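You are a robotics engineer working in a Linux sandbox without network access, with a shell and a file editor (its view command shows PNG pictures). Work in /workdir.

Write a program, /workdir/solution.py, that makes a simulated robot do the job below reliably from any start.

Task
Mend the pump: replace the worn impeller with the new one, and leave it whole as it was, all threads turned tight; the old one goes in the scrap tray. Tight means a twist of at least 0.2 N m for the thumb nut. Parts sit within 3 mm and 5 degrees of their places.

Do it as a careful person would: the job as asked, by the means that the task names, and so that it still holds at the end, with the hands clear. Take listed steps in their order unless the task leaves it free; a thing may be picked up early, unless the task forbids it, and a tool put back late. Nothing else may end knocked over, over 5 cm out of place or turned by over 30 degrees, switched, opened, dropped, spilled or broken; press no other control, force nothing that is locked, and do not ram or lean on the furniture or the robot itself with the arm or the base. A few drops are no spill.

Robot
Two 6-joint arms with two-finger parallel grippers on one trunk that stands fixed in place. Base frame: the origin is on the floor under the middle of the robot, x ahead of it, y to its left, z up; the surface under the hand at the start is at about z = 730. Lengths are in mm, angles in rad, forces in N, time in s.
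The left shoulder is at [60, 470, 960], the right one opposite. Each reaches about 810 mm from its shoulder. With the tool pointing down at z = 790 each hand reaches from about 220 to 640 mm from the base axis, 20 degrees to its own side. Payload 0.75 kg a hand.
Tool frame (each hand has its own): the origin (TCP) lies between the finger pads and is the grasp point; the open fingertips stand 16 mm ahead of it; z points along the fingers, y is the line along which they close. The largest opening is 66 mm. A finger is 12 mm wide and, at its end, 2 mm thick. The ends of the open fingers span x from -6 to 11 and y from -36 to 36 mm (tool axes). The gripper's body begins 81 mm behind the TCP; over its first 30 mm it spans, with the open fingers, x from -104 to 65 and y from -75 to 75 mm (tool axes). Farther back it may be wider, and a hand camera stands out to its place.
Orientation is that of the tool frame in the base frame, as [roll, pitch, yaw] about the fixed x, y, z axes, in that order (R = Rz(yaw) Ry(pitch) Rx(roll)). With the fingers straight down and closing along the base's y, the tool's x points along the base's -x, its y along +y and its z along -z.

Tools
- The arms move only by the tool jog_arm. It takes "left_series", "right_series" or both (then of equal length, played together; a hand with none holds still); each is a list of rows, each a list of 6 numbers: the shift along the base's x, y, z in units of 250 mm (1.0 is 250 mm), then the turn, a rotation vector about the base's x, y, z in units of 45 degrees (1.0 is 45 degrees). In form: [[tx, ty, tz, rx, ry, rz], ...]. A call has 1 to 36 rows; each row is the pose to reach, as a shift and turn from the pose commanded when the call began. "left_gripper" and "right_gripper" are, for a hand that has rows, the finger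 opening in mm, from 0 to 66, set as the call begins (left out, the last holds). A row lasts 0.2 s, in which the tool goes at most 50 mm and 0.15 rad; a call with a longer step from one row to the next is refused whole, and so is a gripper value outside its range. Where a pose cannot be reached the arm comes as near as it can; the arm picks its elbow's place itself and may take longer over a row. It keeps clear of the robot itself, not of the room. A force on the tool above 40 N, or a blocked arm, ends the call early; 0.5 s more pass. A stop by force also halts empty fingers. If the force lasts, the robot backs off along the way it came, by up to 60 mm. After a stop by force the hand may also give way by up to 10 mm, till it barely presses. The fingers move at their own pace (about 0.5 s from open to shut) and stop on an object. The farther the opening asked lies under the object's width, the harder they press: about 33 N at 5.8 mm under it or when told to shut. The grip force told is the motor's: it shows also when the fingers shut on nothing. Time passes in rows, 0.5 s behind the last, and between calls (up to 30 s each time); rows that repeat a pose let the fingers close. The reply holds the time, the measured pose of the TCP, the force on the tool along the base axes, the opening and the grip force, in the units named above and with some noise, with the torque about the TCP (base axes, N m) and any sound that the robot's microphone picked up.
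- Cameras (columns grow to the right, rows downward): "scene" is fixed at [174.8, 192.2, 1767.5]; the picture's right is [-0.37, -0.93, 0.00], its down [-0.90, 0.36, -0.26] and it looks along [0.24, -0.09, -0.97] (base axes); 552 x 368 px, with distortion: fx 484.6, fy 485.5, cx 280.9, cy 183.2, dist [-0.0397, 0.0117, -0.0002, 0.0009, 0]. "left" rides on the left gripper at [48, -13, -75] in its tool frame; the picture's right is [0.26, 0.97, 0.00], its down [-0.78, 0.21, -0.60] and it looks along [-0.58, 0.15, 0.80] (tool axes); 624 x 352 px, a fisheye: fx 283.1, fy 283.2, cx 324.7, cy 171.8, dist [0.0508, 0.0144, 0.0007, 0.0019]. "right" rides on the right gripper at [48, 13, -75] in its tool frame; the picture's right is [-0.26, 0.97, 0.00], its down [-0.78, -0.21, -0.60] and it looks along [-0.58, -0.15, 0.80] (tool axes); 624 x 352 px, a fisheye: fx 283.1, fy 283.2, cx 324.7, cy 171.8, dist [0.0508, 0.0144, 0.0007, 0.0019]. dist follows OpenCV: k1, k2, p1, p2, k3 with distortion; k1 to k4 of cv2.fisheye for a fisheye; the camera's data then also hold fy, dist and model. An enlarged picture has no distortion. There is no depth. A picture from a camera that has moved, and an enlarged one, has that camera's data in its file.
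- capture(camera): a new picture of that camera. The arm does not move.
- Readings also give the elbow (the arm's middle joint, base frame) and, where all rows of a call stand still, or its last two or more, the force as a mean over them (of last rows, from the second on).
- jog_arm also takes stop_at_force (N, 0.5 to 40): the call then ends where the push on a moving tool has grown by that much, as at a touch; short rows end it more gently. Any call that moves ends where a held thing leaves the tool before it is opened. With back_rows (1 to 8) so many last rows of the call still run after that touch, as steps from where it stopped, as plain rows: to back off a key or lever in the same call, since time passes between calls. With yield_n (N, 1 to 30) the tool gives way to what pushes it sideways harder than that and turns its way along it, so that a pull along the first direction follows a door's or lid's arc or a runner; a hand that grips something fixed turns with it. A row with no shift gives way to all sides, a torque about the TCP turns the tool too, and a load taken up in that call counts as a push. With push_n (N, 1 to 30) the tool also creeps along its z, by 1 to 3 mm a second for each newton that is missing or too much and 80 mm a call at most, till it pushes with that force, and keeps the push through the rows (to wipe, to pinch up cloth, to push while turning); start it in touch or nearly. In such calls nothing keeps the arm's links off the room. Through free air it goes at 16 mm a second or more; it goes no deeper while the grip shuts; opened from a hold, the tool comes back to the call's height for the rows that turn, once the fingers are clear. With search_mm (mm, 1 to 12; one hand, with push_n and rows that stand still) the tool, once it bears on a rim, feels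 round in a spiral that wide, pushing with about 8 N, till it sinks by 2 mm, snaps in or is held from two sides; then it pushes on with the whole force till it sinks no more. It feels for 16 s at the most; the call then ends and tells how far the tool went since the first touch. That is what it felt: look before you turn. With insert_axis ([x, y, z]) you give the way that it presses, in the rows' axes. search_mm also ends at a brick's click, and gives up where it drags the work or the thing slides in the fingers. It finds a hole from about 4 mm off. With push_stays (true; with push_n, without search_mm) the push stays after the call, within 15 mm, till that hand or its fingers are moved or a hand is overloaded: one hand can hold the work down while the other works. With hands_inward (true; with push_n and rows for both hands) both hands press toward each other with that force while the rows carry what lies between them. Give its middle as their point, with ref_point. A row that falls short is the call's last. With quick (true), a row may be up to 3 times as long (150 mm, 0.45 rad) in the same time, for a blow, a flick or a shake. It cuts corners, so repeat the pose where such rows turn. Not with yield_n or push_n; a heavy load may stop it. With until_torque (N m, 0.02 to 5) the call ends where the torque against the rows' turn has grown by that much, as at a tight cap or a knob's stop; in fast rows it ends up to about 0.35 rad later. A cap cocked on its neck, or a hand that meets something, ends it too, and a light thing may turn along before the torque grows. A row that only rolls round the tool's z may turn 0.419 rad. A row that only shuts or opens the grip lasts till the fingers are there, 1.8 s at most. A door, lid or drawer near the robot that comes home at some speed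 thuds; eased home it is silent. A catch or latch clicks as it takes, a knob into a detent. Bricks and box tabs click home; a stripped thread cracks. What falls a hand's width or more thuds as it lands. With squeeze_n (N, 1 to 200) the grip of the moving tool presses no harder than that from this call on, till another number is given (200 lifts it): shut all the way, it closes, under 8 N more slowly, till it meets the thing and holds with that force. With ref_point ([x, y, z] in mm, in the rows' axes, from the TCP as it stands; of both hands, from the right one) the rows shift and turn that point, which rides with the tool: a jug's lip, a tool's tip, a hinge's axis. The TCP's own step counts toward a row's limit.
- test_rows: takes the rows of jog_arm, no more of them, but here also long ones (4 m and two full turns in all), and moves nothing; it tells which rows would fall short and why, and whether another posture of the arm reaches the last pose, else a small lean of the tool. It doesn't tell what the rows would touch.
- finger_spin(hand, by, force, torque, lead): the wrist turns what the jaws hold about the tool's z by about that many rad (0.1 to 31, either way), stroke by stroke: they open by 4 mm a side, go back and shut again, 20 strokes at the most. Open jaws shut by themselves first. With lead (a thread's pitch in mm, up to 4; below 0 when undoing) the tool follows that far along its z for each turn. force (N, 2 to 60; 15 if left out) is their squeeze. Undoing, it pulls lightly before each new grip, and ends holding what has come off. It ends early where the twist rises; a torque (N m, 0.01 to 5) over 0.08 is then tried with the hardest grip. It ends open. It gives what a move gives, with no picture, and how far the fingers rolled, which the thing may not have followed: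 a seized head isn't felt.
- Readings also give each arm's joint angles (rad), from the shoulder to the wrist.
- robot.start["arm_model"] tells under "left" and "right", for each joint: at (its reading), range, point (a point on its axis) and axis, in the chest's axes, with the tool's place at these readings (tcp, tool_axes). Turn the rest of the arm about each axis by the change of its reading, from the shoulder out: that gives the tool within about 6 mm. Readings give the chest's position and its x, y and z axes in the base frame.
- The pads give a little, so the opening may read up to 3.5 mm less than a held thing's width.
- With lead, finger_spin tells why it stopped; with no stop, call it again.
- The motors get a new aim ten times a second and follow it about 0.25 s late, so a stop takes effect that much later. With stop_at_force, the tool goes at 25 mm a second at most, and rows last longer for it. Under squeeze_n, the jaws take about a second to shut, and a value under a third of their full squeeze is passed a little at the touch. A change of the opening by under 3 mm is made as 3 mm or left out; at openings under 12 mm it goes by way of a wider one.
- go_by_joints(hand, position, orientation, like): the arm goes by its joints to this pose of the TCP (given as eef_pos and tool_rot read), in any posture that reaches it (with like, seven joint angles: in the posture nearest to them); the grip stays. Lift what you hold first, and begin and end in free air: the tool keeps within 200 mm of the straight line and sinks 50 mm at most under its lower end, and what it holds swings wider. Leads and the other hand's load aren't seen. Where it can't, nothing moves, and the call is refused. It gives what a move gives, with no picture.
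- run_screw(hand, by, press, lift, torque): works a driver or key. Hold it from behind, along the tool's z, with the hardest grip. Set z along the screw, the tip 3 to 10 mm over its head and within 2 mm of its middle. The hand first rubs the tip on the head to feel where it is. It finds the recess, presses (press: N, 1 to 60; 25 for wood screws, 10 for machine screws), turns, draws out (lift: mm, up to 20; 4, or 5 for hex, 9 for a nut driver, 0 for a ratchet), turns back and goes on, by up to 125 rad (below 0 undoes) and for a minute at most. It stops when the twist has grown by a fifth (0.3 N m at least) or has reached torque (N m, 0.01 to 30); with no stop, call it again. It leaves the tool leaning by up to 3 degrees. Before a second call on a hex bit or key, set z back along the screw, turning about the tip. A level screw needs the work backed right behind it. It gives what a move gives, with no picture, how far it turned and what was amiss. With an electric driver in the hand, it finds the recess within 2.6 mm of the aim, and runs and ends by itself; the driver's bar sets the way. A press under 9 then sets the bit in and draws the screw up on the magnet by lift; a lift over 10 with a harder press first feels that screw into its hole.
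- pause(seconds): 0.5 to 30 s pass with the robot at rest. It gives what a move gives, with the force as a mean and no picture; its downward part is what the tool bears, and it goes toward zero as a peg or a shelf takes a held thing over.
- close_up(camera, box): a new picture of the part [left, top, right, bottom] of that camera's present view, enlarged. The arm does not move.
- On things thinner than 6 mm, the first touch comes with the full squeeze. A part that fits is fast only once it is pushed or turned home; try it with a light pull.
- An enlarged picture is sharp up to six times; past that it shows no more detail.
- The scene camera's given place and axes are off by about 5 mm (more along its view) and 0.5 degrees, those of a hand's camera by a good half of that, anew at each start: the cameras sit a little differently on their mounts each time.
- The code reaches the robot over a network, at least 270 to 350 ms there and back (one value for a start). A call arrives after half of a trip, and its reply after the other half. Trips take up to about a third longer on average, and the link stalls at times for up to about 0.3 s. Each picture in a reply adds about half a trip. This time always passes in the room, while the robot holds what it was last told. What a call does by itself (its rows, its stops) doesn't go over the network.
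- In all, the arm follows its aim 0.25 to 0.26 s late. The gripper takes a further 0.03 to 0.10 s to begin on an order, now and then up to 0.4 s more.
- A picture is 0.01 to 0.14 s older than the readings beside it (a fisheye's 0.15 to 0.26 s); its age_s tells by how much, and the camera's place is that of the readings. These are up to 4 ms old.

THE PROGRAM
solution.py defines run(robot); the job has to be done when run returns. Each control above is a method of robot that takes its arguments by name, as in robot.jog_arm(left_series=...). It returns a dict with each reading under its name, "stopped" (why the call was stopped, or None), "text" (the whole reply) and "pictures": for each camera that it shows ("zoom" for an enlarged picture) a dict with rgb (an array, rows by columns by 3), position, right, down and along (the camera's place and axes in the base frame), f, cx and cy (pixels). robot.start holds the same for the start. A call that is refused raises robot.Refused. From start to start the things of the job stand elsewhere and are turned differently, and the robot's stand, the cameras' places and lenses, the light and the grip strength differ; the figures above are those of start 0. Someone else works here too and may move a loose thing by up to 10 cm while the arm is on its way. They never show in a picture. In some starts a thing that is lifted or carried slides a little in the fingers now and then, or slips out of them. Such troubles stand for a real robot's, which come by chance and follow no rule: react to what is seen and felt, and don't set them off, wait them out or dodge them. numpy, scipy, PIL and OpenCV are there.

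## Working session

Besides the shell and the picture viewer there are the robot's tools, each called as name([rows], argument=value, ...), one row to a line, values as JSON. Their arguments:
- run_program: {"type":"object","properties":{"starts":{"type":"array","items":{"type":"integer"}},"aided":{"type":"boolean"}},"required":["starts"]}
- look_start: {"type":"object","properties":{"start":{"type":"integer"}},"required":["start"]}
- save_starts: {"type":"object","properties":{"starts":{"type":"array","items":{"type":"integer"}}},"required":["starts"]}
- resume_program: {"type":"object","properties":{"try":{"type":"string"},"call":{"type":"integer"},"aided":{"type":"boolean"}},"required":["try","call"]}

Start 0 reads:
t: 0.0
left_eef_pos: [360.7, 370.8, 1114.1]
left_tool_rot: [3.138, -0.009, 3.14]
left_ft_force: [-0.2, -0.7, -0.7]
left_torque: [-0.01, 0.03, -0.01]
left_grip_width: 66.0
left_grip_force: 0.1
left_joint angles: [0.318, -0.122, 0.0, 1.531, 0.0, 1.745, 0.316]
left_elbow: [80.9, 462.9, 1264.8]
right_eef_pos: [353.2, -28.1, 1029.6]
right_tool_rot: [-3.129, -0.009, -3.14]
right_ft_force: [-0.8, 0.1, -1.5]
right_torque: [0.01, -0.04, 0.01]
right_grip_width: 66.0
right_grip_force: 0.0
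right_joint angles: [0.984, 0.744, 0.0, 0.529, 0.0, 1.885, 0.983]
right_elbow: [195.8, -264.0, 1141.0]
chest position: [0.2, 0.2, 960.1]
chest axes: [[1.0, -0.0004, 0.0], [0.0004, 1.0, 0.0], [0.0, 0.0, 1.0]]
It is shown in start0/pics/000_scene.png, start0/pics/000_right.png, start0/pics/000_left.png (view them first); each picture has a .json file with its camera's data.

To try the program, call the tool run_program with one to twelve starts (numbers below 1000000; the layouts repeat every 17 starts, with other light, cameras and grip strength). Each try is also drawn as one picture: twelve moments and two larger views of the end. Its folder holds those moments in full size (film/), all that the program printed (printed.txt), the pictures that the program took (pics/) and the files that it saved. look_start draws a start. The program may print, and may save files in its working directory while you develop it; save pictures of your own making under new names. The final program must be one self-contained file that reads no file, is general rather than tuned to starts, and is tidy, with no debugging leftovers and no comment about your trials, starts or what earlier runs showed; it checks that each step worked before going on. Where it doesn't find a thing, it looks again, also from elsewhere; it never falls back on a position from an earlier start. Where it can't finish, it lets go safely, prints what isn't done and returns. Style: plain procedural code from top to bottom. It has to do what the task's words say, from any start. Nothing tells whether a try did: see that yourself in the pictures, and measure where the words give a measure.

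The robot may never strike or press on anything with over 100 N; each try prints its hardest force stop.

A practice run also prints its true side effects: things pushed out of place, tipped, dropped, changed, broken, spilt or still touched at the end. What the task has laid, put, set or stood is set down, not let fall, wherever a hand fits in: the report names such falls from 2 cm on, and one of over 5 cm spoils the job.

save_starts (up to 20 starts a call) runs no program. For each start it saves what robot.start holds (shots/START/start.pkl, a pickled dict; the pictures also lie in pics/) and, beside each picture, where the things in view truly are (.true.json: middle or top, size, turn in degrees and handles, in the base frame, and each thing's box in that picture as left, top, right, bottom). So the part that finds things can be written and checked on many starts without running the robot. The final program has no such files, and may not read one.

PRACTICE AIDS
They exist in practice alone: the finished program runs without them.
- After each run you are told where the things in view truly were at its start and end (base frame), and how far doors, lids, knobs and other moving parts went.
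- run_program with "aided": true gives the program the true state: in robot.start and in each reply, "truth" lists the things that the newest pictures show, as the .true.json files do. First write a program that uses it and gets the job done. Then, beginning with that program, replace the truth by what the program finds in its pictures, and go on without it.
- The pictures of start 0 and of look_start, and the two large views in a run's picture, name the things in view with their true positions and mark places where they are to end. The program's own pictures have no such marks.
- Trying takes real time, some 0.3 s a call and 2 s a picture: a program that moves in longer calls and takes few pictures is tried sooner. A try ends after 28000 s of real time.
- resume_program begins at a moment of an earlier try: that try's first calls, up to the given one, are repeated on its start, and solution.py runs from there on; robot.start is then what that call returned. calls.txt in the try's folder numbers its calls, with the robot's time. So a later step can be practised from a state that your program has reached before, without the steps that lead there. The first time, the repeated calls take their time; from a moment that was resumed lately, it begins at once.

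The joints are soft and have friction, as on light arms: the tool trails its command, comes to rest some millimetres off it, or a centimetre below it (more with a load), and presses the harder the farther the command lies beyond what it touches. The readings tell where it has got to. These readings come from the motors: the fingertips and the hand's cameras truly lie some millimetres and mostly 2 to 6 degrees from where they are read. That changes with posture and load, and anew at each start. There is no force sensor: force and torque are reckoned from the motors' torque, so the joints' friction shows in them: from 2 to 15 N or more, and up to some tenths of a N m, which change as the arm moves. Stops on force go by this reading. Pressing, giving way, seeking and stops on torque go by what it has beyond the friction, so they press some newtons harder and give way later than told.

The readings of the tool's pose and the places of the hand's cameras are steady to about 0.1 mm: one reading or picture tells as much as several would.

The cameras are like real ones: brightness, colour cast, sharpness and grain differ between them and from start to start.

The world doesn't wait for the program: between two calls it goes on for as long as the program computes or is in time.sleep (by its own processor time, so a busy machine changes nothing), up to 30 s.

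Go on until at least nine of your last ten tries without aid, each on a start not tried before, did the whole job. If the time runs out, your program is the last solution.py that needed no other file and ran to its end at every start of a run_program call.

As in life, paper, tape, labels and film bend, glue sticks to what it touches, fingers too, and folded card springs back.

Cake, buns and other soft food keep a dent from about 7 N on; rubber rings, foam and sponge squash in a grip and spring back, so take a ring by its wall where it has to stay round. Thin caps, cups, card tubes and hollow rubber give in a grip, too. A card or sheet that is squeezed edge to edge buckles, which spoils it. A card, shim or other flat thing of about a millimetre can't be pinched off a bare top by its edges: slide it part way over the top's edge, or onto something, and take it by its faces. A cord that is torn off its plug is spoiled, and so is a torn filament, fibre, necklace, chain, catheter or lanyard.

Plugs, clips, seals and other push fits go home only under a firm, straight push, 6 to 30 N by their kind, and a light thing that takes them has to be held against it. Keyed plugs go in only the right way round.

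```bash
cd /workdir; ls -laR . | head -50; cat start0/pics/*.json; nproc; free -g; python3 -c "import cv2, numpy, scipy; print(cv2.__version__, numpy.__version__, scipy.__version__)"
```

```text
.:
total 16
drwxr-xr-x  4 agent agent 4096 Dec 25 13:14 .
drwxr-xr-x 22 root  root  4096 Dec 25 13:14 ..
drwxr-xr-x  2 agent agent 4096 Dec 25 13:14 pics
drwxr-xr-x  3 agent agent 4096 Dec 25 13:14 start0

./pics:
total 8
drwxr-xr-x 2 agent agent 4096 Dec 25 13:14 .
drwxr-xr-x 4 agent agent 4096 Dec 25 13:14 ..

./start0:
total 12
drwxr-xr-x 3 agent agent 4096 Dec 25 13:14 .
drwxr-xr-x 4 agent agent 4096 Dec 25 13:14 ..
drwxr-xr-x 2 agent agent 4096 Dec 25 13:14 pics

./start0/pics:
total 888
drwxr-xr-x 2 agent agent   4096 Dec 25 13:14 .
drwxr-xr-x 3 agent agent   4096 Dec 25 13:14 ..
-rw-r--r-- 1 agent agent    268 Jan  1  1970 000_left.json
-rw-r--r-- 1 agent agent 298073 Jan  1  1970 000_left.png
-rw-r--r-- 1 agent agent    272 Jan  1  1970 000_right.json
-rw-r--r-- 1 agent agent 322147 Jan  1  1970 000_right.png
-rw-r--r-- 1 agent agent    275 Jan  1  1970 000_scene.json
-rw-r--r-- 1 agent agent 265296 Jan  1  1970 000_scene.png
{"position": [313.7, 357.3, 1188.6], "right": [-0.253, 0.9675, 0.004], "down": [0.7814, 0.2019, 0.5905], "along": [0.5705, 0.1525, -0.807], "f": 283.1, "cx": 324.7, "cy": 171.8, "fy": 283.2, "dist": [0.0508, 0.0144, 0.0007, 0.0019], "model": "fisheye", "age_s": 0.236}{"position": [305.7, -14.9, 1104.6], "right": [0.2556, 0.9667, -0.0145], "down": [0.7801, -0.1974, 0.5937], "along": [0.571, -0.1631, -0.8045], "f": 283.1, "cx": 324.7, "cy": 171.8, "fy": 283.2, "dist": [0.0508, 0.0144, 0.0007, 0.0019], "model": "fisheye", "age_s": 0.209}{"position": [174.8, 192.2, 1767.5], "right": [-0.368, -0.9298, 0.0], "down": [-0.8987, 0.3557, -0.2565], "along": [0.2385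, -0.0944, -0.9666], "f": 484.6, "cx": 280.9, "cy": 183.2, "fy": 485.5, "dist": [-0.0397, 0.0117, -0.0002, 0.0009, 0], "model": "radial", "age_s": 0.046}2
               total        used        free      shared  buff/cache   available
Mem:               3           0           3           0           0           3
Swap:              0           0           0
4.12.0 2.3.5 1.16.1
```

View /workdir/start0/pics/000_scene.png

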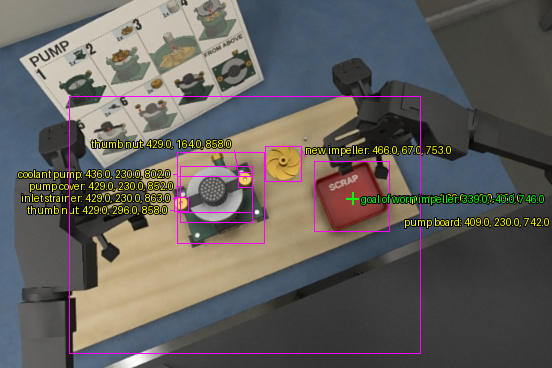

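View /workdir/start0/pics/000_right.png

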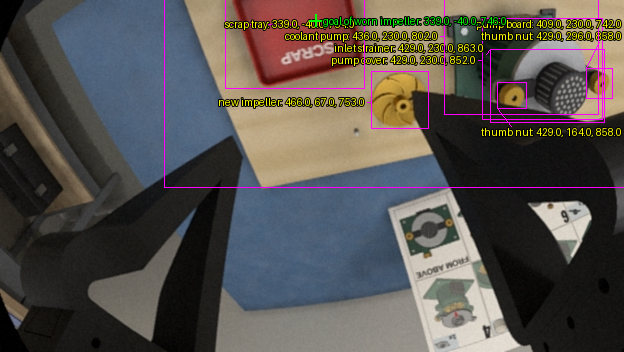

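View /workdir/start0/pics/000_left.png

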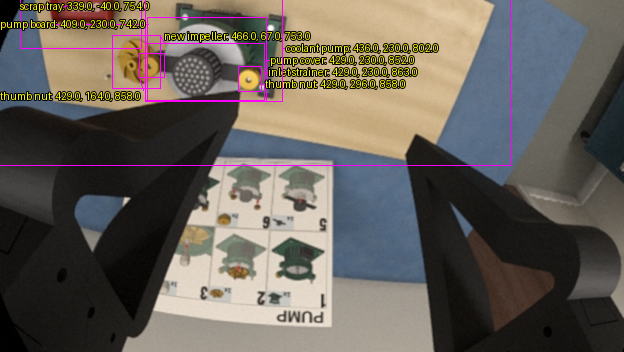

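save_starts(starts=[0,1,2,3,4,5,6,7,8,9,10,11,12,13,14,15,16])

```text
shots/0: start.pkl, pics/000_scene.true.json, pics/000_right.true.json, pics/000_left.true.json
shots/1: start.pkl, pics/000_scene.true.json, pics/000_right.true.json, pics/000_left.true.json
shots/2: start.pkl, pics/000_scene.true.json, pics/000_right.true.json, pics/000_left.true.json
shots/3: start.pkl, pics/000_scene.true.json, pics/000_right.true.json, pics/000_left.true.json
shots/4: start.pkl, pics/000_scene.true.json, pics/000_right.true.json, pics/000_left.true.json
shots/5: start.pkl, pics/000_scene.true.json, pics/000_right.true.json, pics/000_left.true.json
shots/6: start.pkl, pics/000_scene.true.json, pics/000_right.true.json, pics/000_left.true.json
shots/7: start.pkl, pics/000_scene.true.json, pics/000_right.true.json, pics/000_left.true.json
shots/8: start.pkl, pics/000_scene.true.json, pics/000_right.true.json, pics/000_left.true.json
shots/9: start.pkl, pics/000_scene.true.json, pics/000_right.true.json, pics/000_left.true.json
shots/10: start.pkl, pics/000_scene.true.json, pics/000_right.true.json, pics/000_left.true.json
shots/11: start.pkl, pics/000_scene.true.json, pics/000_right.true.json, pics/000_left.true.json
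shots/12: start.pkl, pics/000_scene.true.json, pics/000_right.true.json, pics/000_left.true.json
shots/13: start.pkl, pics/000_scene.true.json, pics/000_right.true.json, pics/000_left.true.json
shots/14: start.pkl, pics/000_scene.true.json, pics/000_right.true.json, pics/000_left.true.json
shots/15: start.pkl, pics/000_scene.true.json, pics/000_right.true.json, pics/000_left.true.json
shots/16: start.pkl, pics/000_scene.true.json, pics/000_right.true.json, pics/000_left.true.json
```

```bash
cd /workdir; ls -R shots/0; cat shots/0/pics/000_scene.true.json; python3 -c "
import pickle
d=pickle.load(open('shots/0/start.pkl','rb'))
for k,v in d.items():
    if k=='pictures':
        for c,p in v.items(): print(c,{a:(b if a!='rgb' else b.shape) for a,b in p.items()})
    else: print(k,v)
"
```

```text
shots/0:
pics
start.pkl

shots/0/pics:
000_left.json
000_left.png
000_left.true.json
000_right.json
000_right.png
000_right.true.json
000_scene.json
000_scene.png
000_scene.true.json
{"time_s": 0.0, "things": [{"name": "new impeller", "centre": [466.0, 67.0, 753.0], "size": [80.0, 80.0, 22.0], "yaw": -152.0, "tilt": 0, "foot_top_z": [742.0, 764.0], "box": [265, 146, 301, 181]}, {"name": "pump cover", "centre": [429.0, 230.0, 852.0], "size": [156.0, 112.0, 24.0], "yaw": -90.0, "tilt": 0, "foot_top_z": [840.0, 864.0], "box": [180, 166, 252, 222]}, {"name": "inlet strainer", "centre": [429.0, 230.0, 863.0], "size": [156.0, 54.0, 34.0], "yaw": -90.0, "tilt": 0, "foot_top_z": [846.0, 880.0], "box": [177, 176, 252, 212]}, {"name": "thumb nut", "centre": [429.0, 296.0, 858.0], "size": [26.0, 26.0, 16.0], "yaw": -90.0, "tilt": 0, "foot_top_z": [850.0, 866.0], "box": [174, 197, 188, 211]}, {"name": "thumb nut", "centre": [429.0, 164.0, 858.0], "size": [26.0, 26.0, 16.0], "yaw": -90.0,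 "tilt": 0, "foot_top_z": [850.0, 866.0], "box": [238, 172, 252, 187]}, {"name": "scrap tray", "top": [339.0, -40.0, 746.0], "size": [124.0, 114.0], "yaw": -90.0}, {"name": "scrap tray", "centre": [339.0, -40.0, 754.0], "size": [130.0, 120.0, 25.0], "yaw": -90.0, "tilt": 0, "foot_top_z": [742.0, 767.0], "box": [314, 161, 389, 231]}, {"name": "coolant pump", "centre": [436.0, 230.0, 802.0], "size": [160.0, 146.0, 120.0], "yaw": -90.0, "tilt": 0, "foot_top_z": [742.0, 862.0], "box": [177, 152, 264, 243]}, {"name": "pump board", "centre": [409.0, 230.0, 742.0], "size": [800.0, 320.0, 24.0], "yaw": -90.0, "tilt": 0, "foot_top_z": [730.0, 754.0], "box": [69, 96, 420, 353]}]}stopped None
text t: 0.0
left_eef_pos: [360.7, 370.8, 1114.1]
left_tool_rot: [3.138, -0.009, 3.14]
left_ft_force: [-0.2, -0.7, -0.7]
left_torque: [-0.01, 0.03, -0.01]
left_grip_width: 66.0
left_grip_force: 0.1
left_joint angles: [0.318, -0.122, 0.0, 1.531, 0.0, 1.745, 0.316]
left_elbow: [80.9, 462.9, 1264.8]
right_eef_pos: [353.2, -28.1, 1029.6]
right_tool_rot: [-3.129, -0.009, -3.14]
right_ft_force: [-0.8, 0.1, -1.5]
right_torque: [0.01, -0.04, 0.01]
right_grip_width: 66.0
right_grip_force: 0.0
right_joint angles: [0.984, 0.744, 0.0, 0.529, 0.0, 1.885, 0.983]
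right_elbow: [195.8, -264.0, 1141.0]
chest position: [0.2, 0.2, 960.1]
chest axes: [[1.0, -0.0004, 0.0], [0.0004, 1.0, 0.0], [0.0, 0.0, 1.0]]
t 0.0
left_eef_pos [360.7, 370.8, 1114.1]
left_tool_rot [3.138, -0.009, 3.14]
left_ft_force [-0.2, -0.7, -0.7]
left_torque [-0.01, 0.03, -0.01]
left_grip_width 66.0
left_grip_force 0.1
left_joint angles [0.318, -0.122, 0.0, 1.531, 0.0, 1.745, 0.316]
left_elbow [80.9, 462.9, 1264.8]
right_eef_pos [353.2, -28.1, 1029.6]
right_tool_rot [-3.129, -0.009, -3.14]
right_ft_force [-0.8, 0.1, -1.5]
right_torque [0.01, -0.04, 0.01]
right_grip_width 66.0
right_grip_force 0.0
right_joint angles [0.984, 0.744, 0.0, 0.529, 0.0, 1.885, 0.983]
right_elbow [195.8, -264.0, 1141.0]
chest position [0.2, 0.2, 960.1]
chest axes [[1.0, -0.0004, 0.0], [0.0004, 1.0, 0.0], [0.0, 0.0, 1.0]]
scene {'position': array([ 174.8,  192.2, 1767.5]), 'right': array([-0.368 , -0.9298,  0.    ]), 'down': array([-0.8987,  0.3557, -0.2565]), 'along': array([ 0.2385, -0.0944, -0.9666]), 'f': 484.6, 'cx': 280.9, 'cy': 183.2, 'fy': 485.5, 'dist': array([-0.0397,  0.0117, -0.0002,  0.0009,  0.    ]), 'model': 'radial', 'age_s': 0.046, 'rgb': (368, 552, 3)}
right {'position': array([ 305.7,  -14.9, 1104.6]), 'right': array([ 0.2556,  0.9667, -0.0145]), 'down': array([ 0.7801, -0.1974,  0.5937]), 'along': array([ 0.571 , -0.1631, -0.8045]), 'f': 283.1, 'cx': 324.7, 'cy': 171.8, 'fy': 283.2, 'dist': array([0.0508, 0.0144, 0.0007, 0.0019]), 'model': 'fisheye', 'age_s': 0.209, 'rgb': (352, 624, 3)}
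left {'position': array([ 313.7,  357.3, 1188.6]), 'right': array([-0.253 ,  0.9675,  0.004 ]), 'down': array([0.7814, 0.2019, 0.5905]), 'along': array([ 0.5705,  0.1525, -0.807 ]), 'f': 283.1, 'cx': 324.7, 'cy': 171.8, 'fy': 283.2, 'dist': array([0.0508, 0.0144, 0.0007, 0.0019]), 'model': 'fisheye', 'age_s': 0.236, 'rgb': (352, 624, 3)}
arm_model {'left': {'at': [0.31817, -0.1227, 0.0, 1.53013, 0.0007, 1.74481, 0.31556], 'range': [[-3.05433, 3.05433], [-1.81514, 1.22173], [0.0, 0.0], [0.03491, 3.10669], [-3.05433, 3.05433], [-1.8326, 2.19911], [-3.05433, 3.05433]], 'point': [[60.0, 470.0, -48.0], [60.0, 470.0, 0.0], [60.0, 470.0, 0.0], [81.2, 463.0, 305.0], [268.7, 401.3, 337.6], [362.4, 370.4, 353.9], [361.3, 370.7, 249.1]], 'axis': [[0.0, 0.0, -1.0], [0.3128, 0.9498, 0.0], [0.0, 0.0, 0.0], [0.3128, 0.9498, 0.0], [-0.9372, 0.3086, -0.1628], [0.3129, 0.9498, -0.0006], [0.0102, -0.0027, 0.9999]], 'slides': [False, False, False, False, False, False, False], 'tcp': [360.4, 371.0, 154.1], 'tool_axes': [[-1.0, 0.0019, 0.0094], [0.002, 1.0, 0.0027], [-0.0094, 0.0027, -1.0]]}, 'right': {'at': [0.98506, 0.74281, 0.0, 0.52901, 0.0007, 1.88513, 0.98297], 'range': [[-3.05433, 3.05433], [-1.81514, 1.22173], [0.0, 0.0], [0.03491, 3.10669], [-3.05433, 3.05433], [-1.8326, 2.19911], [-3.05433, 3.05433]], 'point': [[60.0, -470.0, -48.1], [60.0, -470.0, 0.0], [60.0, -470.0, 0.0], [196.4, -264.4, 180.7], [302.1, -105.1, 239.6], [354.9, -25.5, 269.1], [354.0, -26.8, 164.4]], 'axis': [[0.0, 0.0, 1.0], [-0.8333, 0.5528, 0.0], [0.0, 0.0, 0.0], [-0.8333, 0.5528, 0.0], [0.5283, 0.7963, 0.2947], [-0.8334, 0.5526, 0.0007], [-0.009, -0.0123, -0.9999]], 'slides': [False, False, False, False, False, False, False], 'tcp': [353.2, -27.9, 69.4], 'tool_axes': [[-1.0, -0.0014, 0.0082], [-0.0015, 0.9999,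 -0.0122], [-0.0082, -0.0123, -0.9999]]}}
```

```bash
cd /workdir; mkdir -p dev; cat > dev/mont.py <<'E'
import pickle, numpy as np, cv2
ims=[]
for s in range(17):
    d=pickle.load(open(f'shots/{s}/start.pkl','rb'))
    im=d['pictures']['scene']['rgb'].copy()
    cv2.putText(im,str(s),(5,25),0,0.9,(255,255,0),2)
    ims.append(im)
ims.append(ims[0]*0)
for k in range(2):
    rows=[np.hstack(ims[k*9+r*3:k*9+r*3+3]) for r in range(3)]
    cv2.imwrite(f'dev/m{k}.png',np.vstack(rows)[:,:,::-1])
E
python3 dev/mont.py
```

```text
(no output)
```

View /workdir/dev/m0.png

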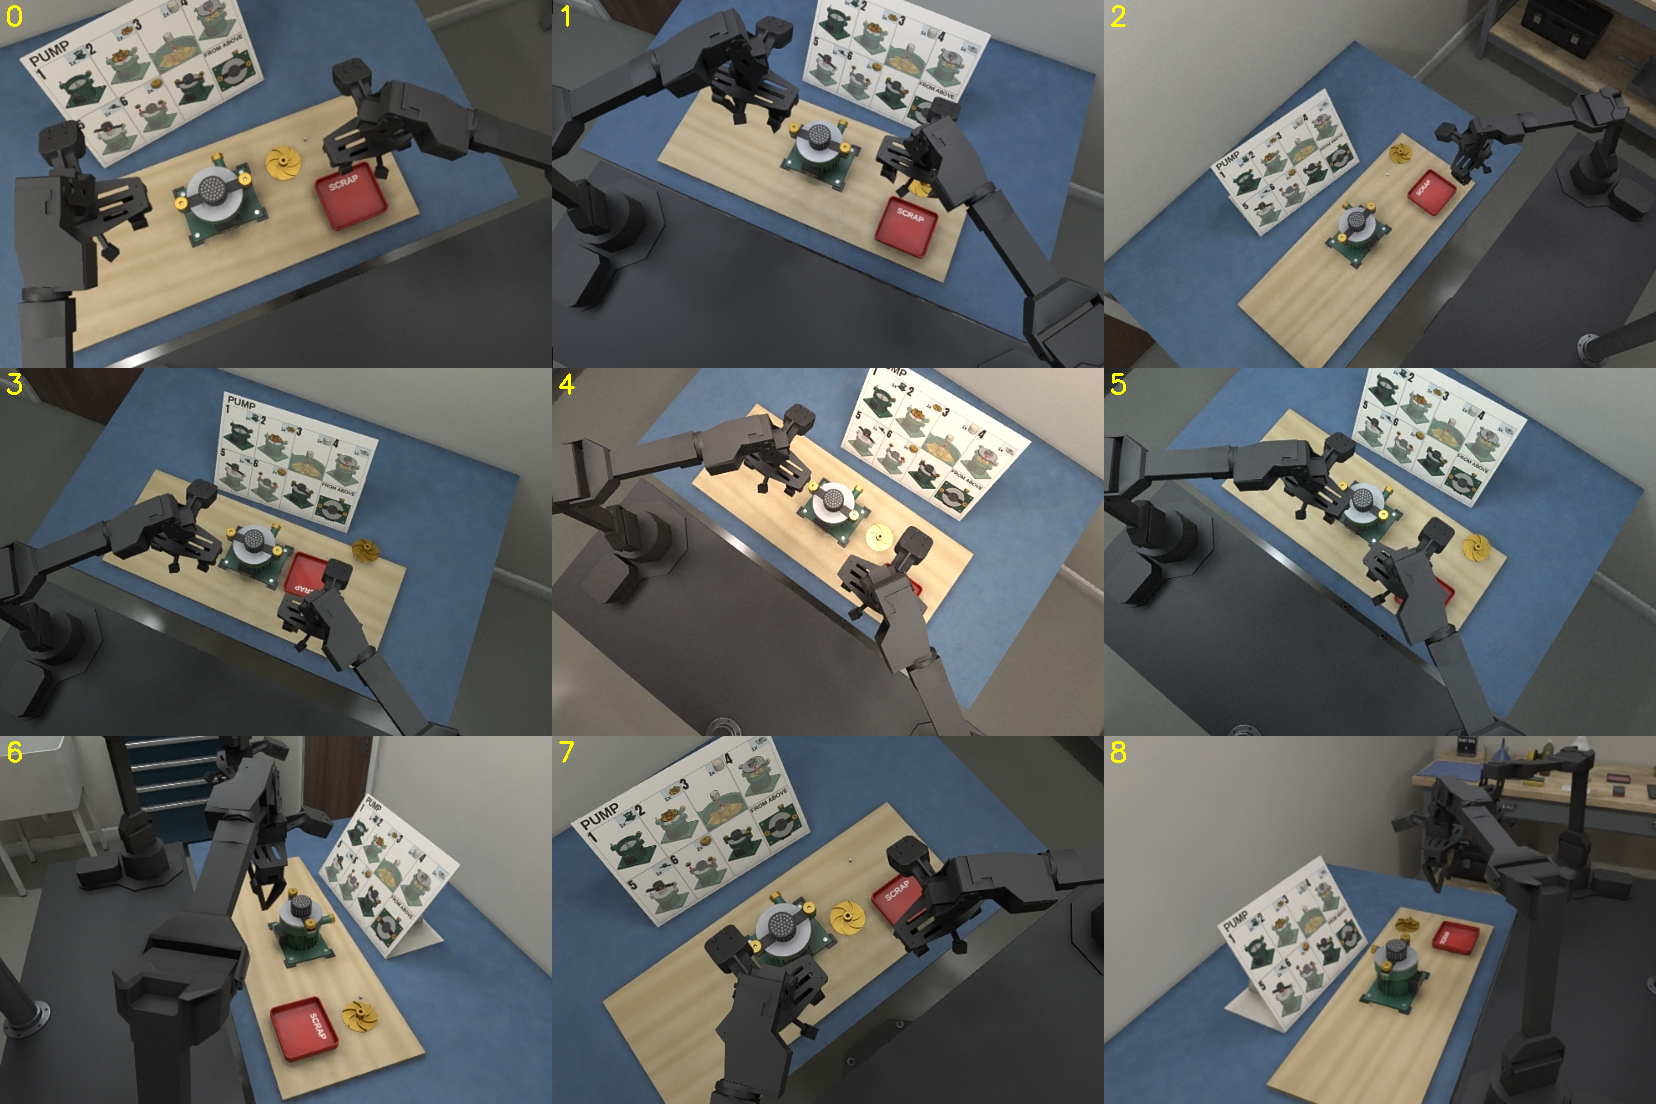

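View /workdir/dev/m1.png

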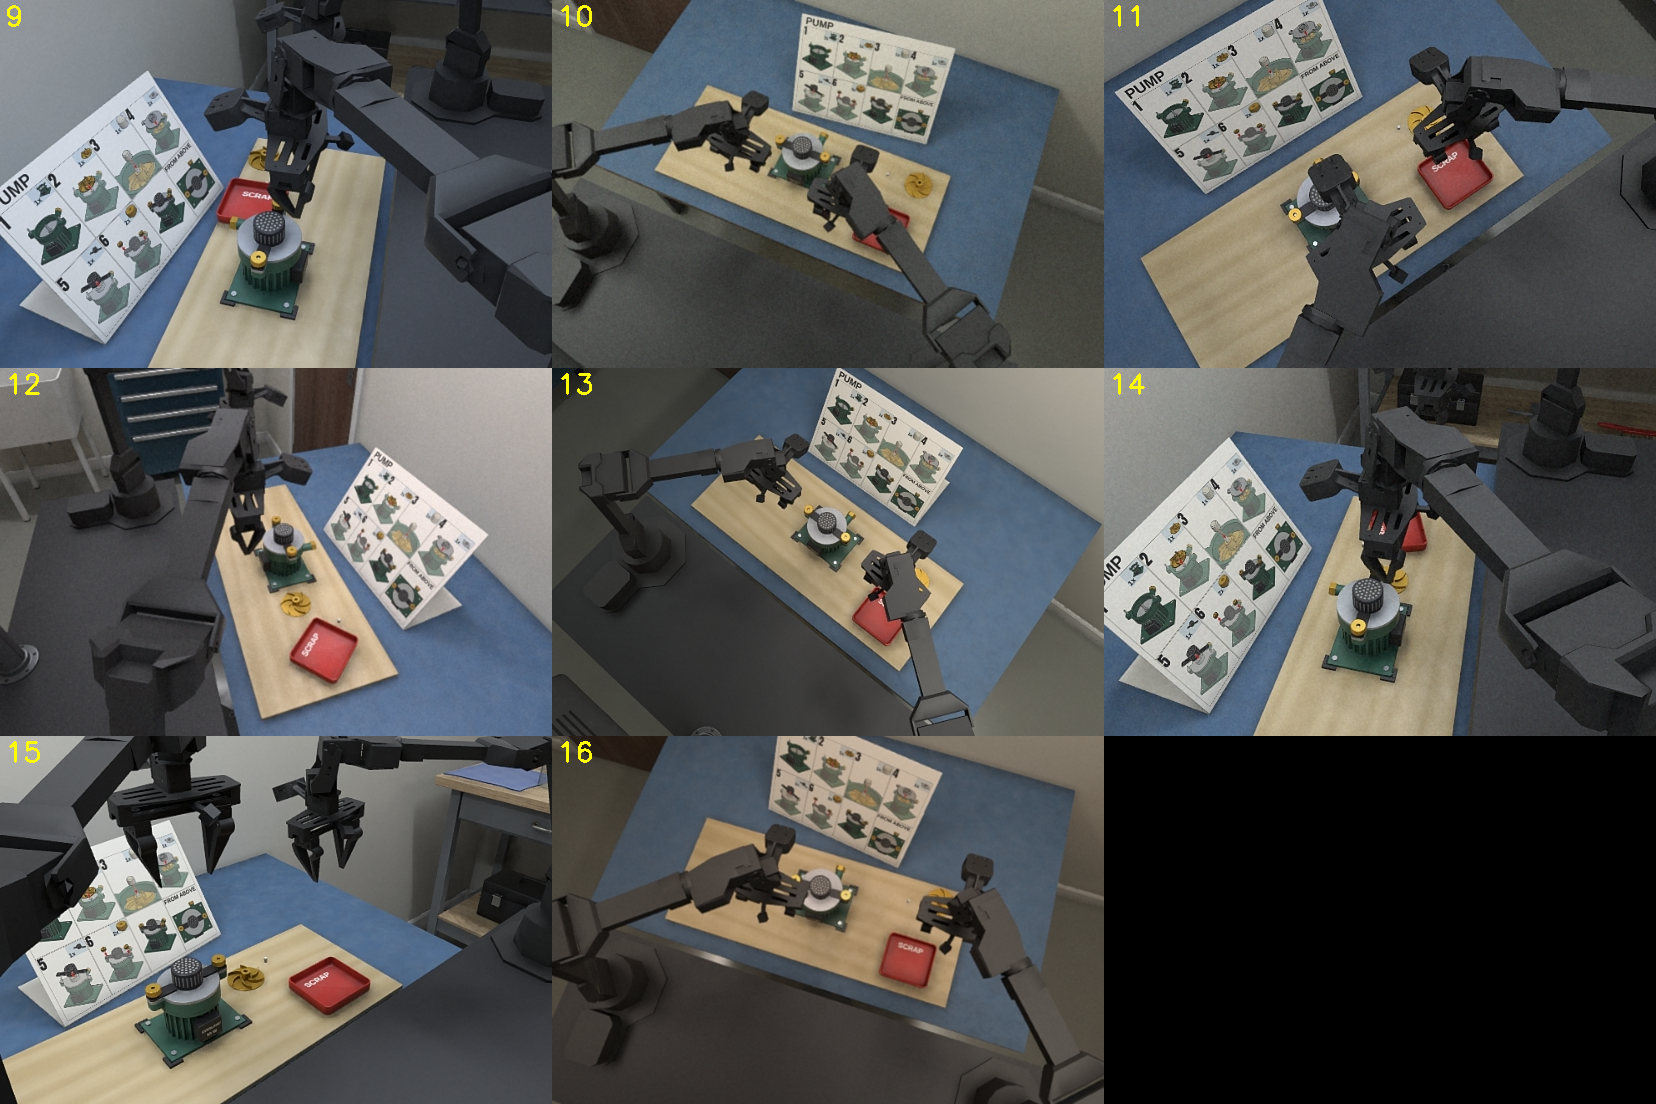

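```bash
cd /workdir; cat > dev/tab.py <<'E'
import pickle, json, numpy as np
for s in range(17):
    d=pickle.load(open(f'shots/{s}/start.pkl','rb'))
    T={}
    for c in ['scene','left','right']:
        for t in json.load(open(f'shots/{s}/pics/000_{c}.true.json'))['things']:
            if 'centre' in t: T[(t['name'],tuple(t['centre']))]=t
    print(s,'L',d['left_eef_pos'],'R',d['right_eef_pos'],'chest',d['chest position'],'cam',d['pictures']['scene']['position'],d['pictures']['scene']['f'], 'sh', d['arm_model']['left']['point'][1])
    print('    ','; '.join(f"{k[0]} {[int(x) for x in k[1]]} {t['yaw']:.0f}" for k,t in sorted(T.items())))
E
python3 dev/tab.py
```

```text
0 L [360.7, 370.8, 1114.1] R [353.2, -28.1, 1029.6] chest [0.2, 0.2, 960.1] cam [ 174.8  192.2 1767.5] 484.6 sh [60.0, 470.0, 0.0]
     coolant pump [436, 230, 802] -90; inlet strainer [429, 230, 863] -90; new impeller [466, 67, 753] -152; pump board [409, 230, 742] -90; pump cover [429, 230, 852] -90; scrap tray [339, -40, 754] -90; thumb nut [429, 164, 858] -90; thumb nut [429, 296, 858] -90
1 L [307.8, 176.6, 1120.8] R [337.7, -105.8, 1030.2] chest [0.1, -0.1, 960.0] cam [  46.9  -68.2 1733.9] 407.5 sh [60.0, 470.0, 0.0]
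     coolant pump [436, 130, 802] -90; inlet strainer [429, 130, 863] -90; new impeller [470, -142, 753] 120; pump board [409, 130, 742] -90; pump cover [429, 130, 852] -90; scrap tray [339, -140, 754] -90; thumb nut [429, 64, 858] -90; thumb nut [429, 196, 858] -90
2 L [315.3, 729.5, 1045.3] R [332.3, -122.8, 1031.0] chest [-0.0, -0.0, 960.0] cam [ 106.6  514.4 2209.3] 484.6 sh [60.0, 470.0, 0.0]
     coolant pump [536, 130, 802] -90; inlet strainer [529, 130, 863] -90; new impeller [617, -195, 753] 136; pump board [509, 130, 742] -90; pump cover [529, 130, 852] -90; scrap tray [439, -140, 754] -90; thumb nut [529, 64, 858] -90; thumb nut [529, 196, 858] -90
3 L [307.4, 177.0, 1118.9] R [271.3, -102.7, 1076.7] chest [0.0, -0.0, 959.9] cam [  64.7 -114.3 2035. ] 484.6 sh [60.0, 470.0, 0.0]
     coolant pump [486, 130, 802] -90; inlet strainer [479, 130, 863] -90; new impeller [624, -146, 752] -8; pump board [459, 130, 742] -90; pump cover [479, 130, 852] -90; scrap tray [480, -37, 754] 93; thumb nut [479, 64, 858] -90; thumb nut [479, 196, 858] -90
4 L [358.0, 217.5, 1031.9] R [278.8, -81.7, 1089.8] chest [0.0, -0.0, 959.9] cam [ 221.1  -32.  1750.8] 356.8 sh [60.0, 470.0, 0.0]
     coolant pump [436, 130, 802] -90; inlet strainer [429, 130, 863] -90; new impeller [446, -21, 753] -179; pump board [409, 130, 742] -90; pump cover [429, 130, 852] -90; scrap tray [339, -140, 754] -90; thumb nut [429, 64, 858] -90; thumb nut [429, 196, 858] -90
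5 L [321.8, 148.3, 1031.7] R [277.5, -84.7, 1065.3] chest [-0.0, -0.2, 960.0] cam [ 186.9 -112.1 1777.9] 376.6 sh [60.0, 470.0, 0.0]
     coolant pump [436, 130, 802] -90; inlet strainer [429, 130, 863] -90; leaflet [713, 110, 863] -86; new impeller [538, -184, 753] 43; pump board [409, 130, 742] -90; pump cover [429, 130, 852] -90; scrap tray [339, -140, 754] -90; thumb nut [429, 64, 858] -90; thumb nut [429, 196, 858] -90
6 L [297.0, 193.8, 1122.5] R [282.7, -65.2, 1091.9] chest [-0.0, -0.2, 959.9] cam [ 154.7 -574.  1496.1] 382.9 sh [60.0, 470.0, 0.0]
     coolant pump [436, 130, 802] -90; inlet strainer [429, 130, 863] -90; new impeller [474, -146, 753] 95; pump board [409, 130, 742] -90; pump cover [429, 130, 852] -90; scrap tray [339, -140, 754] -90; thumb nut [429, 64, 858] -90; thumb nut [429, 196, 858] -90
7 L [307.1, 176.3, 1084.8] R [276.1, -88.4, 1055.3] chest [-0.1, -0.1, 960.1] cam [ 202.8  157.1 1775.3] 484.6 sh [60.0, 470.0, 0.0]
     coolant pump [486, 80, 802] -90; inlet strainer [479, 80, 863] -90; new impeller [442, -59, 753] -92; pump board [459, 80, 742] -90; pump cover [479, 80, 852] -90; scrap tray [389, -190, 754] -90; thumb nut [479, 14, 858] -90; thumb nut [479, 146, 858] -90
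8 L [313.2, 166.0, 1102.2] R [270.4, -104.7, 1064.6] chest [0.2, 0.0, 960.0] cam [  68.4 1057.9 1577.2] 484.6 sh [60.0, 470.0, 0.0]
     coolant pump [436, 130, 802] -90; inlet strainer [429, 130, 863] -90; new impeller [505, -166, 753] -71; pump board [409, 130, 742] -90; pump cover [429, 130, 852] -90; scrap tray [339, -140, 754] -90; thumb nut [429, 64, 858] -90; thumb nut [429, 196, 858] -90
9 L [317.3, 158.6, 1031.5] R [334.8, -115.1, 1031.0] chest [-0.2, 0.2, 960.1] cam [ 224.5  621.4 1472.7] 484.6 sh [60.0, 470.0, 0.0]
     coolant pump [386, 80, 802] -90; inlet strainer [379, 80, 863] -90; leaflet [670, 64, 863] -99; new impeller [478, -239, 753] -119; pump board [359, 80, 742] -90; pump cover [379, 80, 852] -90; scrap tray [457, -76, 754] -179; thumb nut [379, 14, 858] -90; thumb nut [379, 146, 858] -90
10 L [322.4, 146.7, 1031.5] R [263.6, -120.4, 1078.3] chest [0.1, -0.0, 959.8] cam [ -31.9 -225.4 2019.7] 484.6 sh [60.0, 470.0, 0.0]
     coolant pump [486, 80, 802] -90; inlet strainer [479, 80, 863] -90; new impeller [553, -243, 753] 10; pump board [459, 80, 742] -90; pump cover [479, 80, 852] -90; scrap tray [389, -190, 754] -90; thumb nut [479, 14, 858] -90; thumb nut [479, 146, 858] -90
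11 L [261.3, 125.8, 1092.7] R [343.1, -88.1, 1030.4] chest [-0.1, 0.0, 960.0] cam [ 184.5  159.8 1788.6] 484.6 sh [60.0, 470.0, 0.0]
     coolant pump [436, 130, 802] -90; inlet strainer [429, 130, 863] -90; new impeller [476, -158, 753] -29; pump board [409, 130, 742] -90; pump cover [429, 130, 852] -90; scrap tray [339, -140, 754] -90; thumb nut [429, 64, 858] -90; thumb nut [429, 196, 858] -90
12 L [340.1, 243.4, 1091.1] R [286.8, -44.7, 1085.2] chest [0.0, 0.0, 960.1] cam [ 202.4 -518.9 1504.5] 363.1 sh [60.0, 470.0, 0.0]
     coolant pump [436, 180, 802] -90; inlet strainer [429, 180, 863] -90; new impeller [415, 36, 753] 177; pump board [409, 180, 742] -90; pump cover [429, 180, 852] -90; scrap tray [430, -117, 754] 40; thumb nut [429, 114, 858] -90; thumb nut [429, 246, 858] -90
13 L [350.9, 227.9, 1032.0] R [327.3, -136.4, 1062.2] chest [0.2, -0.0, 959.9] cam [  42.5 -198.9 2106.8] 484.6 sh [60.0, 470.0, 0.0]
     coolant pump [436, 130, 802] -90; inlet strainer [429, 130, 863] -90; leaflet [721, 159, 863] -90; new impeller [485, -155, 753] -34; pump board [409, 130, 742] -90; pump cover [429, 130, 852] -90; scrap tray [339, -140, 754] -90; thumb nut [429, 64, 858] -90; thumb nut [429, 196, 858] -90
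14 L [326.5, 137.4, 1030.5] R [313.6, -164.7, 1058.2] chest [0.0, -0.1, 960.0] cam [ 243.   597.7 1517.8] 484.6 sh [60.0, 470.0, 0.0]
     coolant pump [386, 80, 802] -90; inlet strainer [379, 80, 863] -90; leaflet [682, 72, 863] -96; new impeller [371, -63, 753] -10; pump board [359, 80, 742] -90; pump cover [379, 80, 852] -90; scrap tray [384, -207, 754] -71; thumb nut [379, 14, 858] -90; thumb nut [379, 146, 858] -90
15 L [300.2, 188.9, 1129.0] R [335.4, -112.4, 1030.1] chest [-0.1, -0.0, 960.1] cam [-195.2  440.5 1383.2] 484.6 sh [60.0, 470.0, 0.0]
     coolant pump [436, 130, 802] -90; inlet strainer [429, 130, 863] -90; new impeller [477, -29, 753] -11; pump board [409, 130, 742] -90; pump cover [429, 130, 852] -90; scrap tray [339, -140, 754] -90; thumb nut [429, 64, 858] -90; thumb nut [429, 196, 858] -90
16 L [325.0, 141.6, 1031.4] R [362.4, -208.6, 1053.1] chest [0.1, -0.1, 959.8] cam [ 152.   -37.4 1811.7] 399.7 sh [60.0, 470.0, 0.0]
     coolant pump [436, 80, 802] -90; inlet strainer [429, 80, 863] -90; leaflet [715, 96, 863] -99; new impeller [523, -236, 753] 24; pump board [409, 80, 742] -90; pump cover [429, 80, 852] -90; scrap tray [339, -190, 754] -90; thumb nut [429, 14, 858] -90; thumb nut [429, 146, 858] -90
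```

```bash
cd /workdir; cat > solution.py <<'E'
import numpy as np, cv2
def run(robot):
    def sv(r,n):
        for c,p in r['pictures'].items():
            cv2.imwrite(f'{n}_{c}.png',p['rgb'][:,:,::-1])
            print(n,c,{a:(b if a!='rgb' else b.shape) for a,b in p.items()})
        print(r['text'])
    sv(robot.close_up(camera='scene',box=[15,0,275,173]),'a')
    sv(robot.close_up(camera='scene',box=[40,30,160,110]),'b')
    sv(robot.close_up(camera='scene',box=[140,0,260,80]),'c')
    sv(robot.close_up(camera='scene',box=[70,90,190,170]),'d')
    sv(robot.close_up(camera='scene',box=[160,145,310,245]),'e')
    sv(robot.close_up(camera='right',box=[360,40,460,140]),'f')
    sv(robot.close_up(camera='left',box=[130,0,300,120]),'g')
    sv(robot.close_up(camera='left',box=[150,230,340,330]),'h')
    sv(robot.jog_arm(left_series=[[0,0,0,0,0,0]]),'i')
E
```

```text
(no output)
```

run_program(starts=[0], aided=true)

```text
start 0: the program ran to its end; ended at 5 s after 9 calls; force stops 0; side effects: none; picture: runs/002_start0/film.png
truly, at the start (base frame, mm): new impeller middle [466.0, 67.0, 753.0], turned -152.0 degrees; pump cover middle [429.0, 230.0, 852.0], turned -90.0 degrees; inlet strainer middle [429.0, 230.0, 863.0], turned -90.0 degrees; thumb nut middle [429.0, 296.0, 858.0], turned -90.0 degrees; thumb nut middle [429.0, 164.0, 858.0], turned -90.0 degrees; scrap tray top [339.0, -40.0, 746.0], turned -90.0 degrees; scrap tray middle [339.0, -40.0, 754.0], turned -90.0 degrees; coolant pump middle [436.0, 230.0, 802.0], turned -90.0 degrees; pump board middle [409.0, 230.0, 742.0], turned -90.0 degrees
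truly, at the end (base frame, mm): new impeller middle [466.0, 67.0, 753.0], turned -152.0 degrees; pump cover middle [429.0, 230.0, 852.0], turned -90.0 degrees; inlet strainer middle [429.0, 230.0, 863.0], turned -90.0 degrees; thumb nut middle [429.0, 296.0, 858.0], turned -90.0 degrees; thumb nut middle [429.0, 164.0, 858.0], turned -90.0 degrees; scrap tray top [339.0, -40.0, 746.0], turned -90.0 degrees; scrap tray middle [339.0, -40.0, 754.0], turned -90.0 degrees; coolant pump middle [436.0, 230.0, 802.0], turned -90.0 degrees; pump board middle [409.0, 230.0, 742.0], turned -90.0 degrees
4, -0.9666]), 'f': 2206.0, 'cx': 647.5, 'cy': 840.8, 'age_s': 0.064, 'rgb': (372, 552, 3)}
4.55 times; it has an f, cx and cy of its own
d zoom {'position': array([ 174.8,  192.2, 1767.5]), 'right': array([-0.368 , -0.9298,  0.    ]), 'down': array([-0.8987,  0.3557, -0.2565]), 'along': array([ 0.2385, -0.0944, -0.9666]), 'f': 2193.9, 'cx': 964.2, 'cy': 428.5, 'age_s': 0.073, 'rgb': (372, 552, 3)}
4.53 times; it has an f, cx and cy of its own
e zoom {'position': array([ 174.8,  192.2, 1767.5]), 'right': array([-0.368 , -0.9298,  0.    ]), 'down': array([-0.8987,  0.3557, -0.2565]), 'along': array([ 0.2385, -0.0944, -0.9666]), 'f': 1778.0, 'cx': 445.1, 'cy': 142.6, 'age_s': 0.061, 'rgb': (372, 552, 3)}
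3.67 times; it has an f, cx and cy of its own
f zoom {'position': array([ 305.8,  -14.8, 1104.6]), 'right': array([ 0.2553,  0.9667, -0.0147]), 'down': array([ 0.7796, -0.1969,  0.5945]), 'along': array([ 0.5718, -0.1632, -0.804 ]), 'f': 1484.3, 'cx': -186.5, 'cy': 790.3, 'age_s': 0.223, 'rgb': (624, 624, 3)}
5.24 times; it has an f, cx and cy of its own
g zoom {'position': array([ 313.6,  357.4, 1188.5]), 'right': array([-0.2534,  0.9674,  0.004 ]), 'down': array([0.7814, 0.2023, 0.5904]), 'along': array([ 0.5703,  0.1527, -0.8071]), 'f': 771.2, 'cx': 692.1, 'cy': 688.4, 'age_s': 0.249, 'rgb': (624, 624, 3)}
2.72 times; it has an f, cx and cy of its own
h zoom {'position': array([ 313.6,  357.4, 1188.4]), 'right': array([-0.2534,  0.9674,  0.004 ]), 'down': array([0.7814, 0.2023, 0.5904]), 'along': array([ 0.5703,  0.1527, -0.8072]), 'f': 757.0, 'cx': 578.8, 'cy': -29.1, 'age_s': 0.235, 'rgb': (624, 624, 3)}
2.67 times; it has an f, cx and cy of its own
t: 5.2
left_eef_pos: [360.5, 371.0, 1114.0]
left_tool_rot: [3.138, -0.011, 3.14]
left_ft_force: [1.0, 0.3, 0.0]
left_mean force: [0.42, -0.07, 0.76]
left_torque: [0.06, 0.05, 0.02]
left_grip_width: 66.0
left_grip_force: 0.0
left_joint angles: [0.318, -0.122, 0.0, 1.531, 0.0, 1.745, 0.316]
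left_elbow: [80.9, 462.9, 1264.8]
right_eef_pos: [353.4, -27.9, 1029.9]
right_tool_rot: [-3.129, -0.007, -3.14]
right_ft_force: [-2.0, -3.2, -1.7]
right_mean force: [-1.8, -2.96, -1.32]
right_torque: [0.04, 0.02, -0.01]
right_grip_width: 66.0
right_grip_force: 0.0
right_joint angles: [0.984, 0.744, 0.0, 0.527, 0.0, 1.885, 0.983]
right_elbow: [195.8, -264.0, 1141.0]
left joints allow a turn about the tool's z of: [3.316, -2.618]
chest position: [0.2, 0.2, 960.1]
chest axes: [[1.0, 0.0, 0.0], [0.0, 1.0, 0.0], [0.0, 0.0, 1.0]]
```

```bash
cd /workdir/runs/002_start0; ls -R . | head -60; cat calls.txt; python3 -c "
import cv2,numpy as np
a=[cv2.imread(f'{n}_zoom.png') for n in 'abcd']
cv2.imwrite('/workdir/dev/v.png',cv2.resize(np.vstack([np.hstack(a[:2]),np.hstack(a[2:])]),None,fx=1.4,fy=1.4,interpolation=cv2.INTER_CUBIC))
a=[cv2.imread(f'{n}_zoom.png') for n in 'efgh']
a[0]=cv2.resize(a[0][:,90:462],(624,624))
cv2.imwrite('/workdir/dev/v2.png',np.vstack([np.hstack(a[:2]),np.hstack(a[2:])]))
"
```

```text
.:
a_zoom.png
b_zoom.png
c_zoom.png
calls.txt
d_zoom.png
e_zoom.png
f_zoom.png
film
film.png
g_zoom.png
h_zoom.png
pics
printed.txt
solution.py

./film:
00_0s.png
01_0s.png
02_0s.png
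03_5s.png
04_5s.png
05_5s.png
06_5s.png
07_5s.png
08_5s.png
09_5s.png
10_5s.png
11_5s.png

./pics:
000_left.json
000_left.png
000_right.json
000_right.png
000_scene.json
000_scene.png
001_zoom.json
001_zoom.png
002_zoom.json
002_zoom.png
003_zoom.json
003_zoom.png
004_zoom.json
004_zoom.png
005_zoom.json
005_zoom.png
006_zoom.json
006_zoom.png
007_zoom.json
007_zoom.png
008_zoom.json
008_zoom.png
1 0.2 s close_up
2 0.7 s close_up
3 1.3 s close_up
4 1.8 s close_up
5 2.3 s close_up
6 2.9 s close_up
7 3.4 s close_up
8 4.0 s close_up
9 5.2 s jog_arm
```

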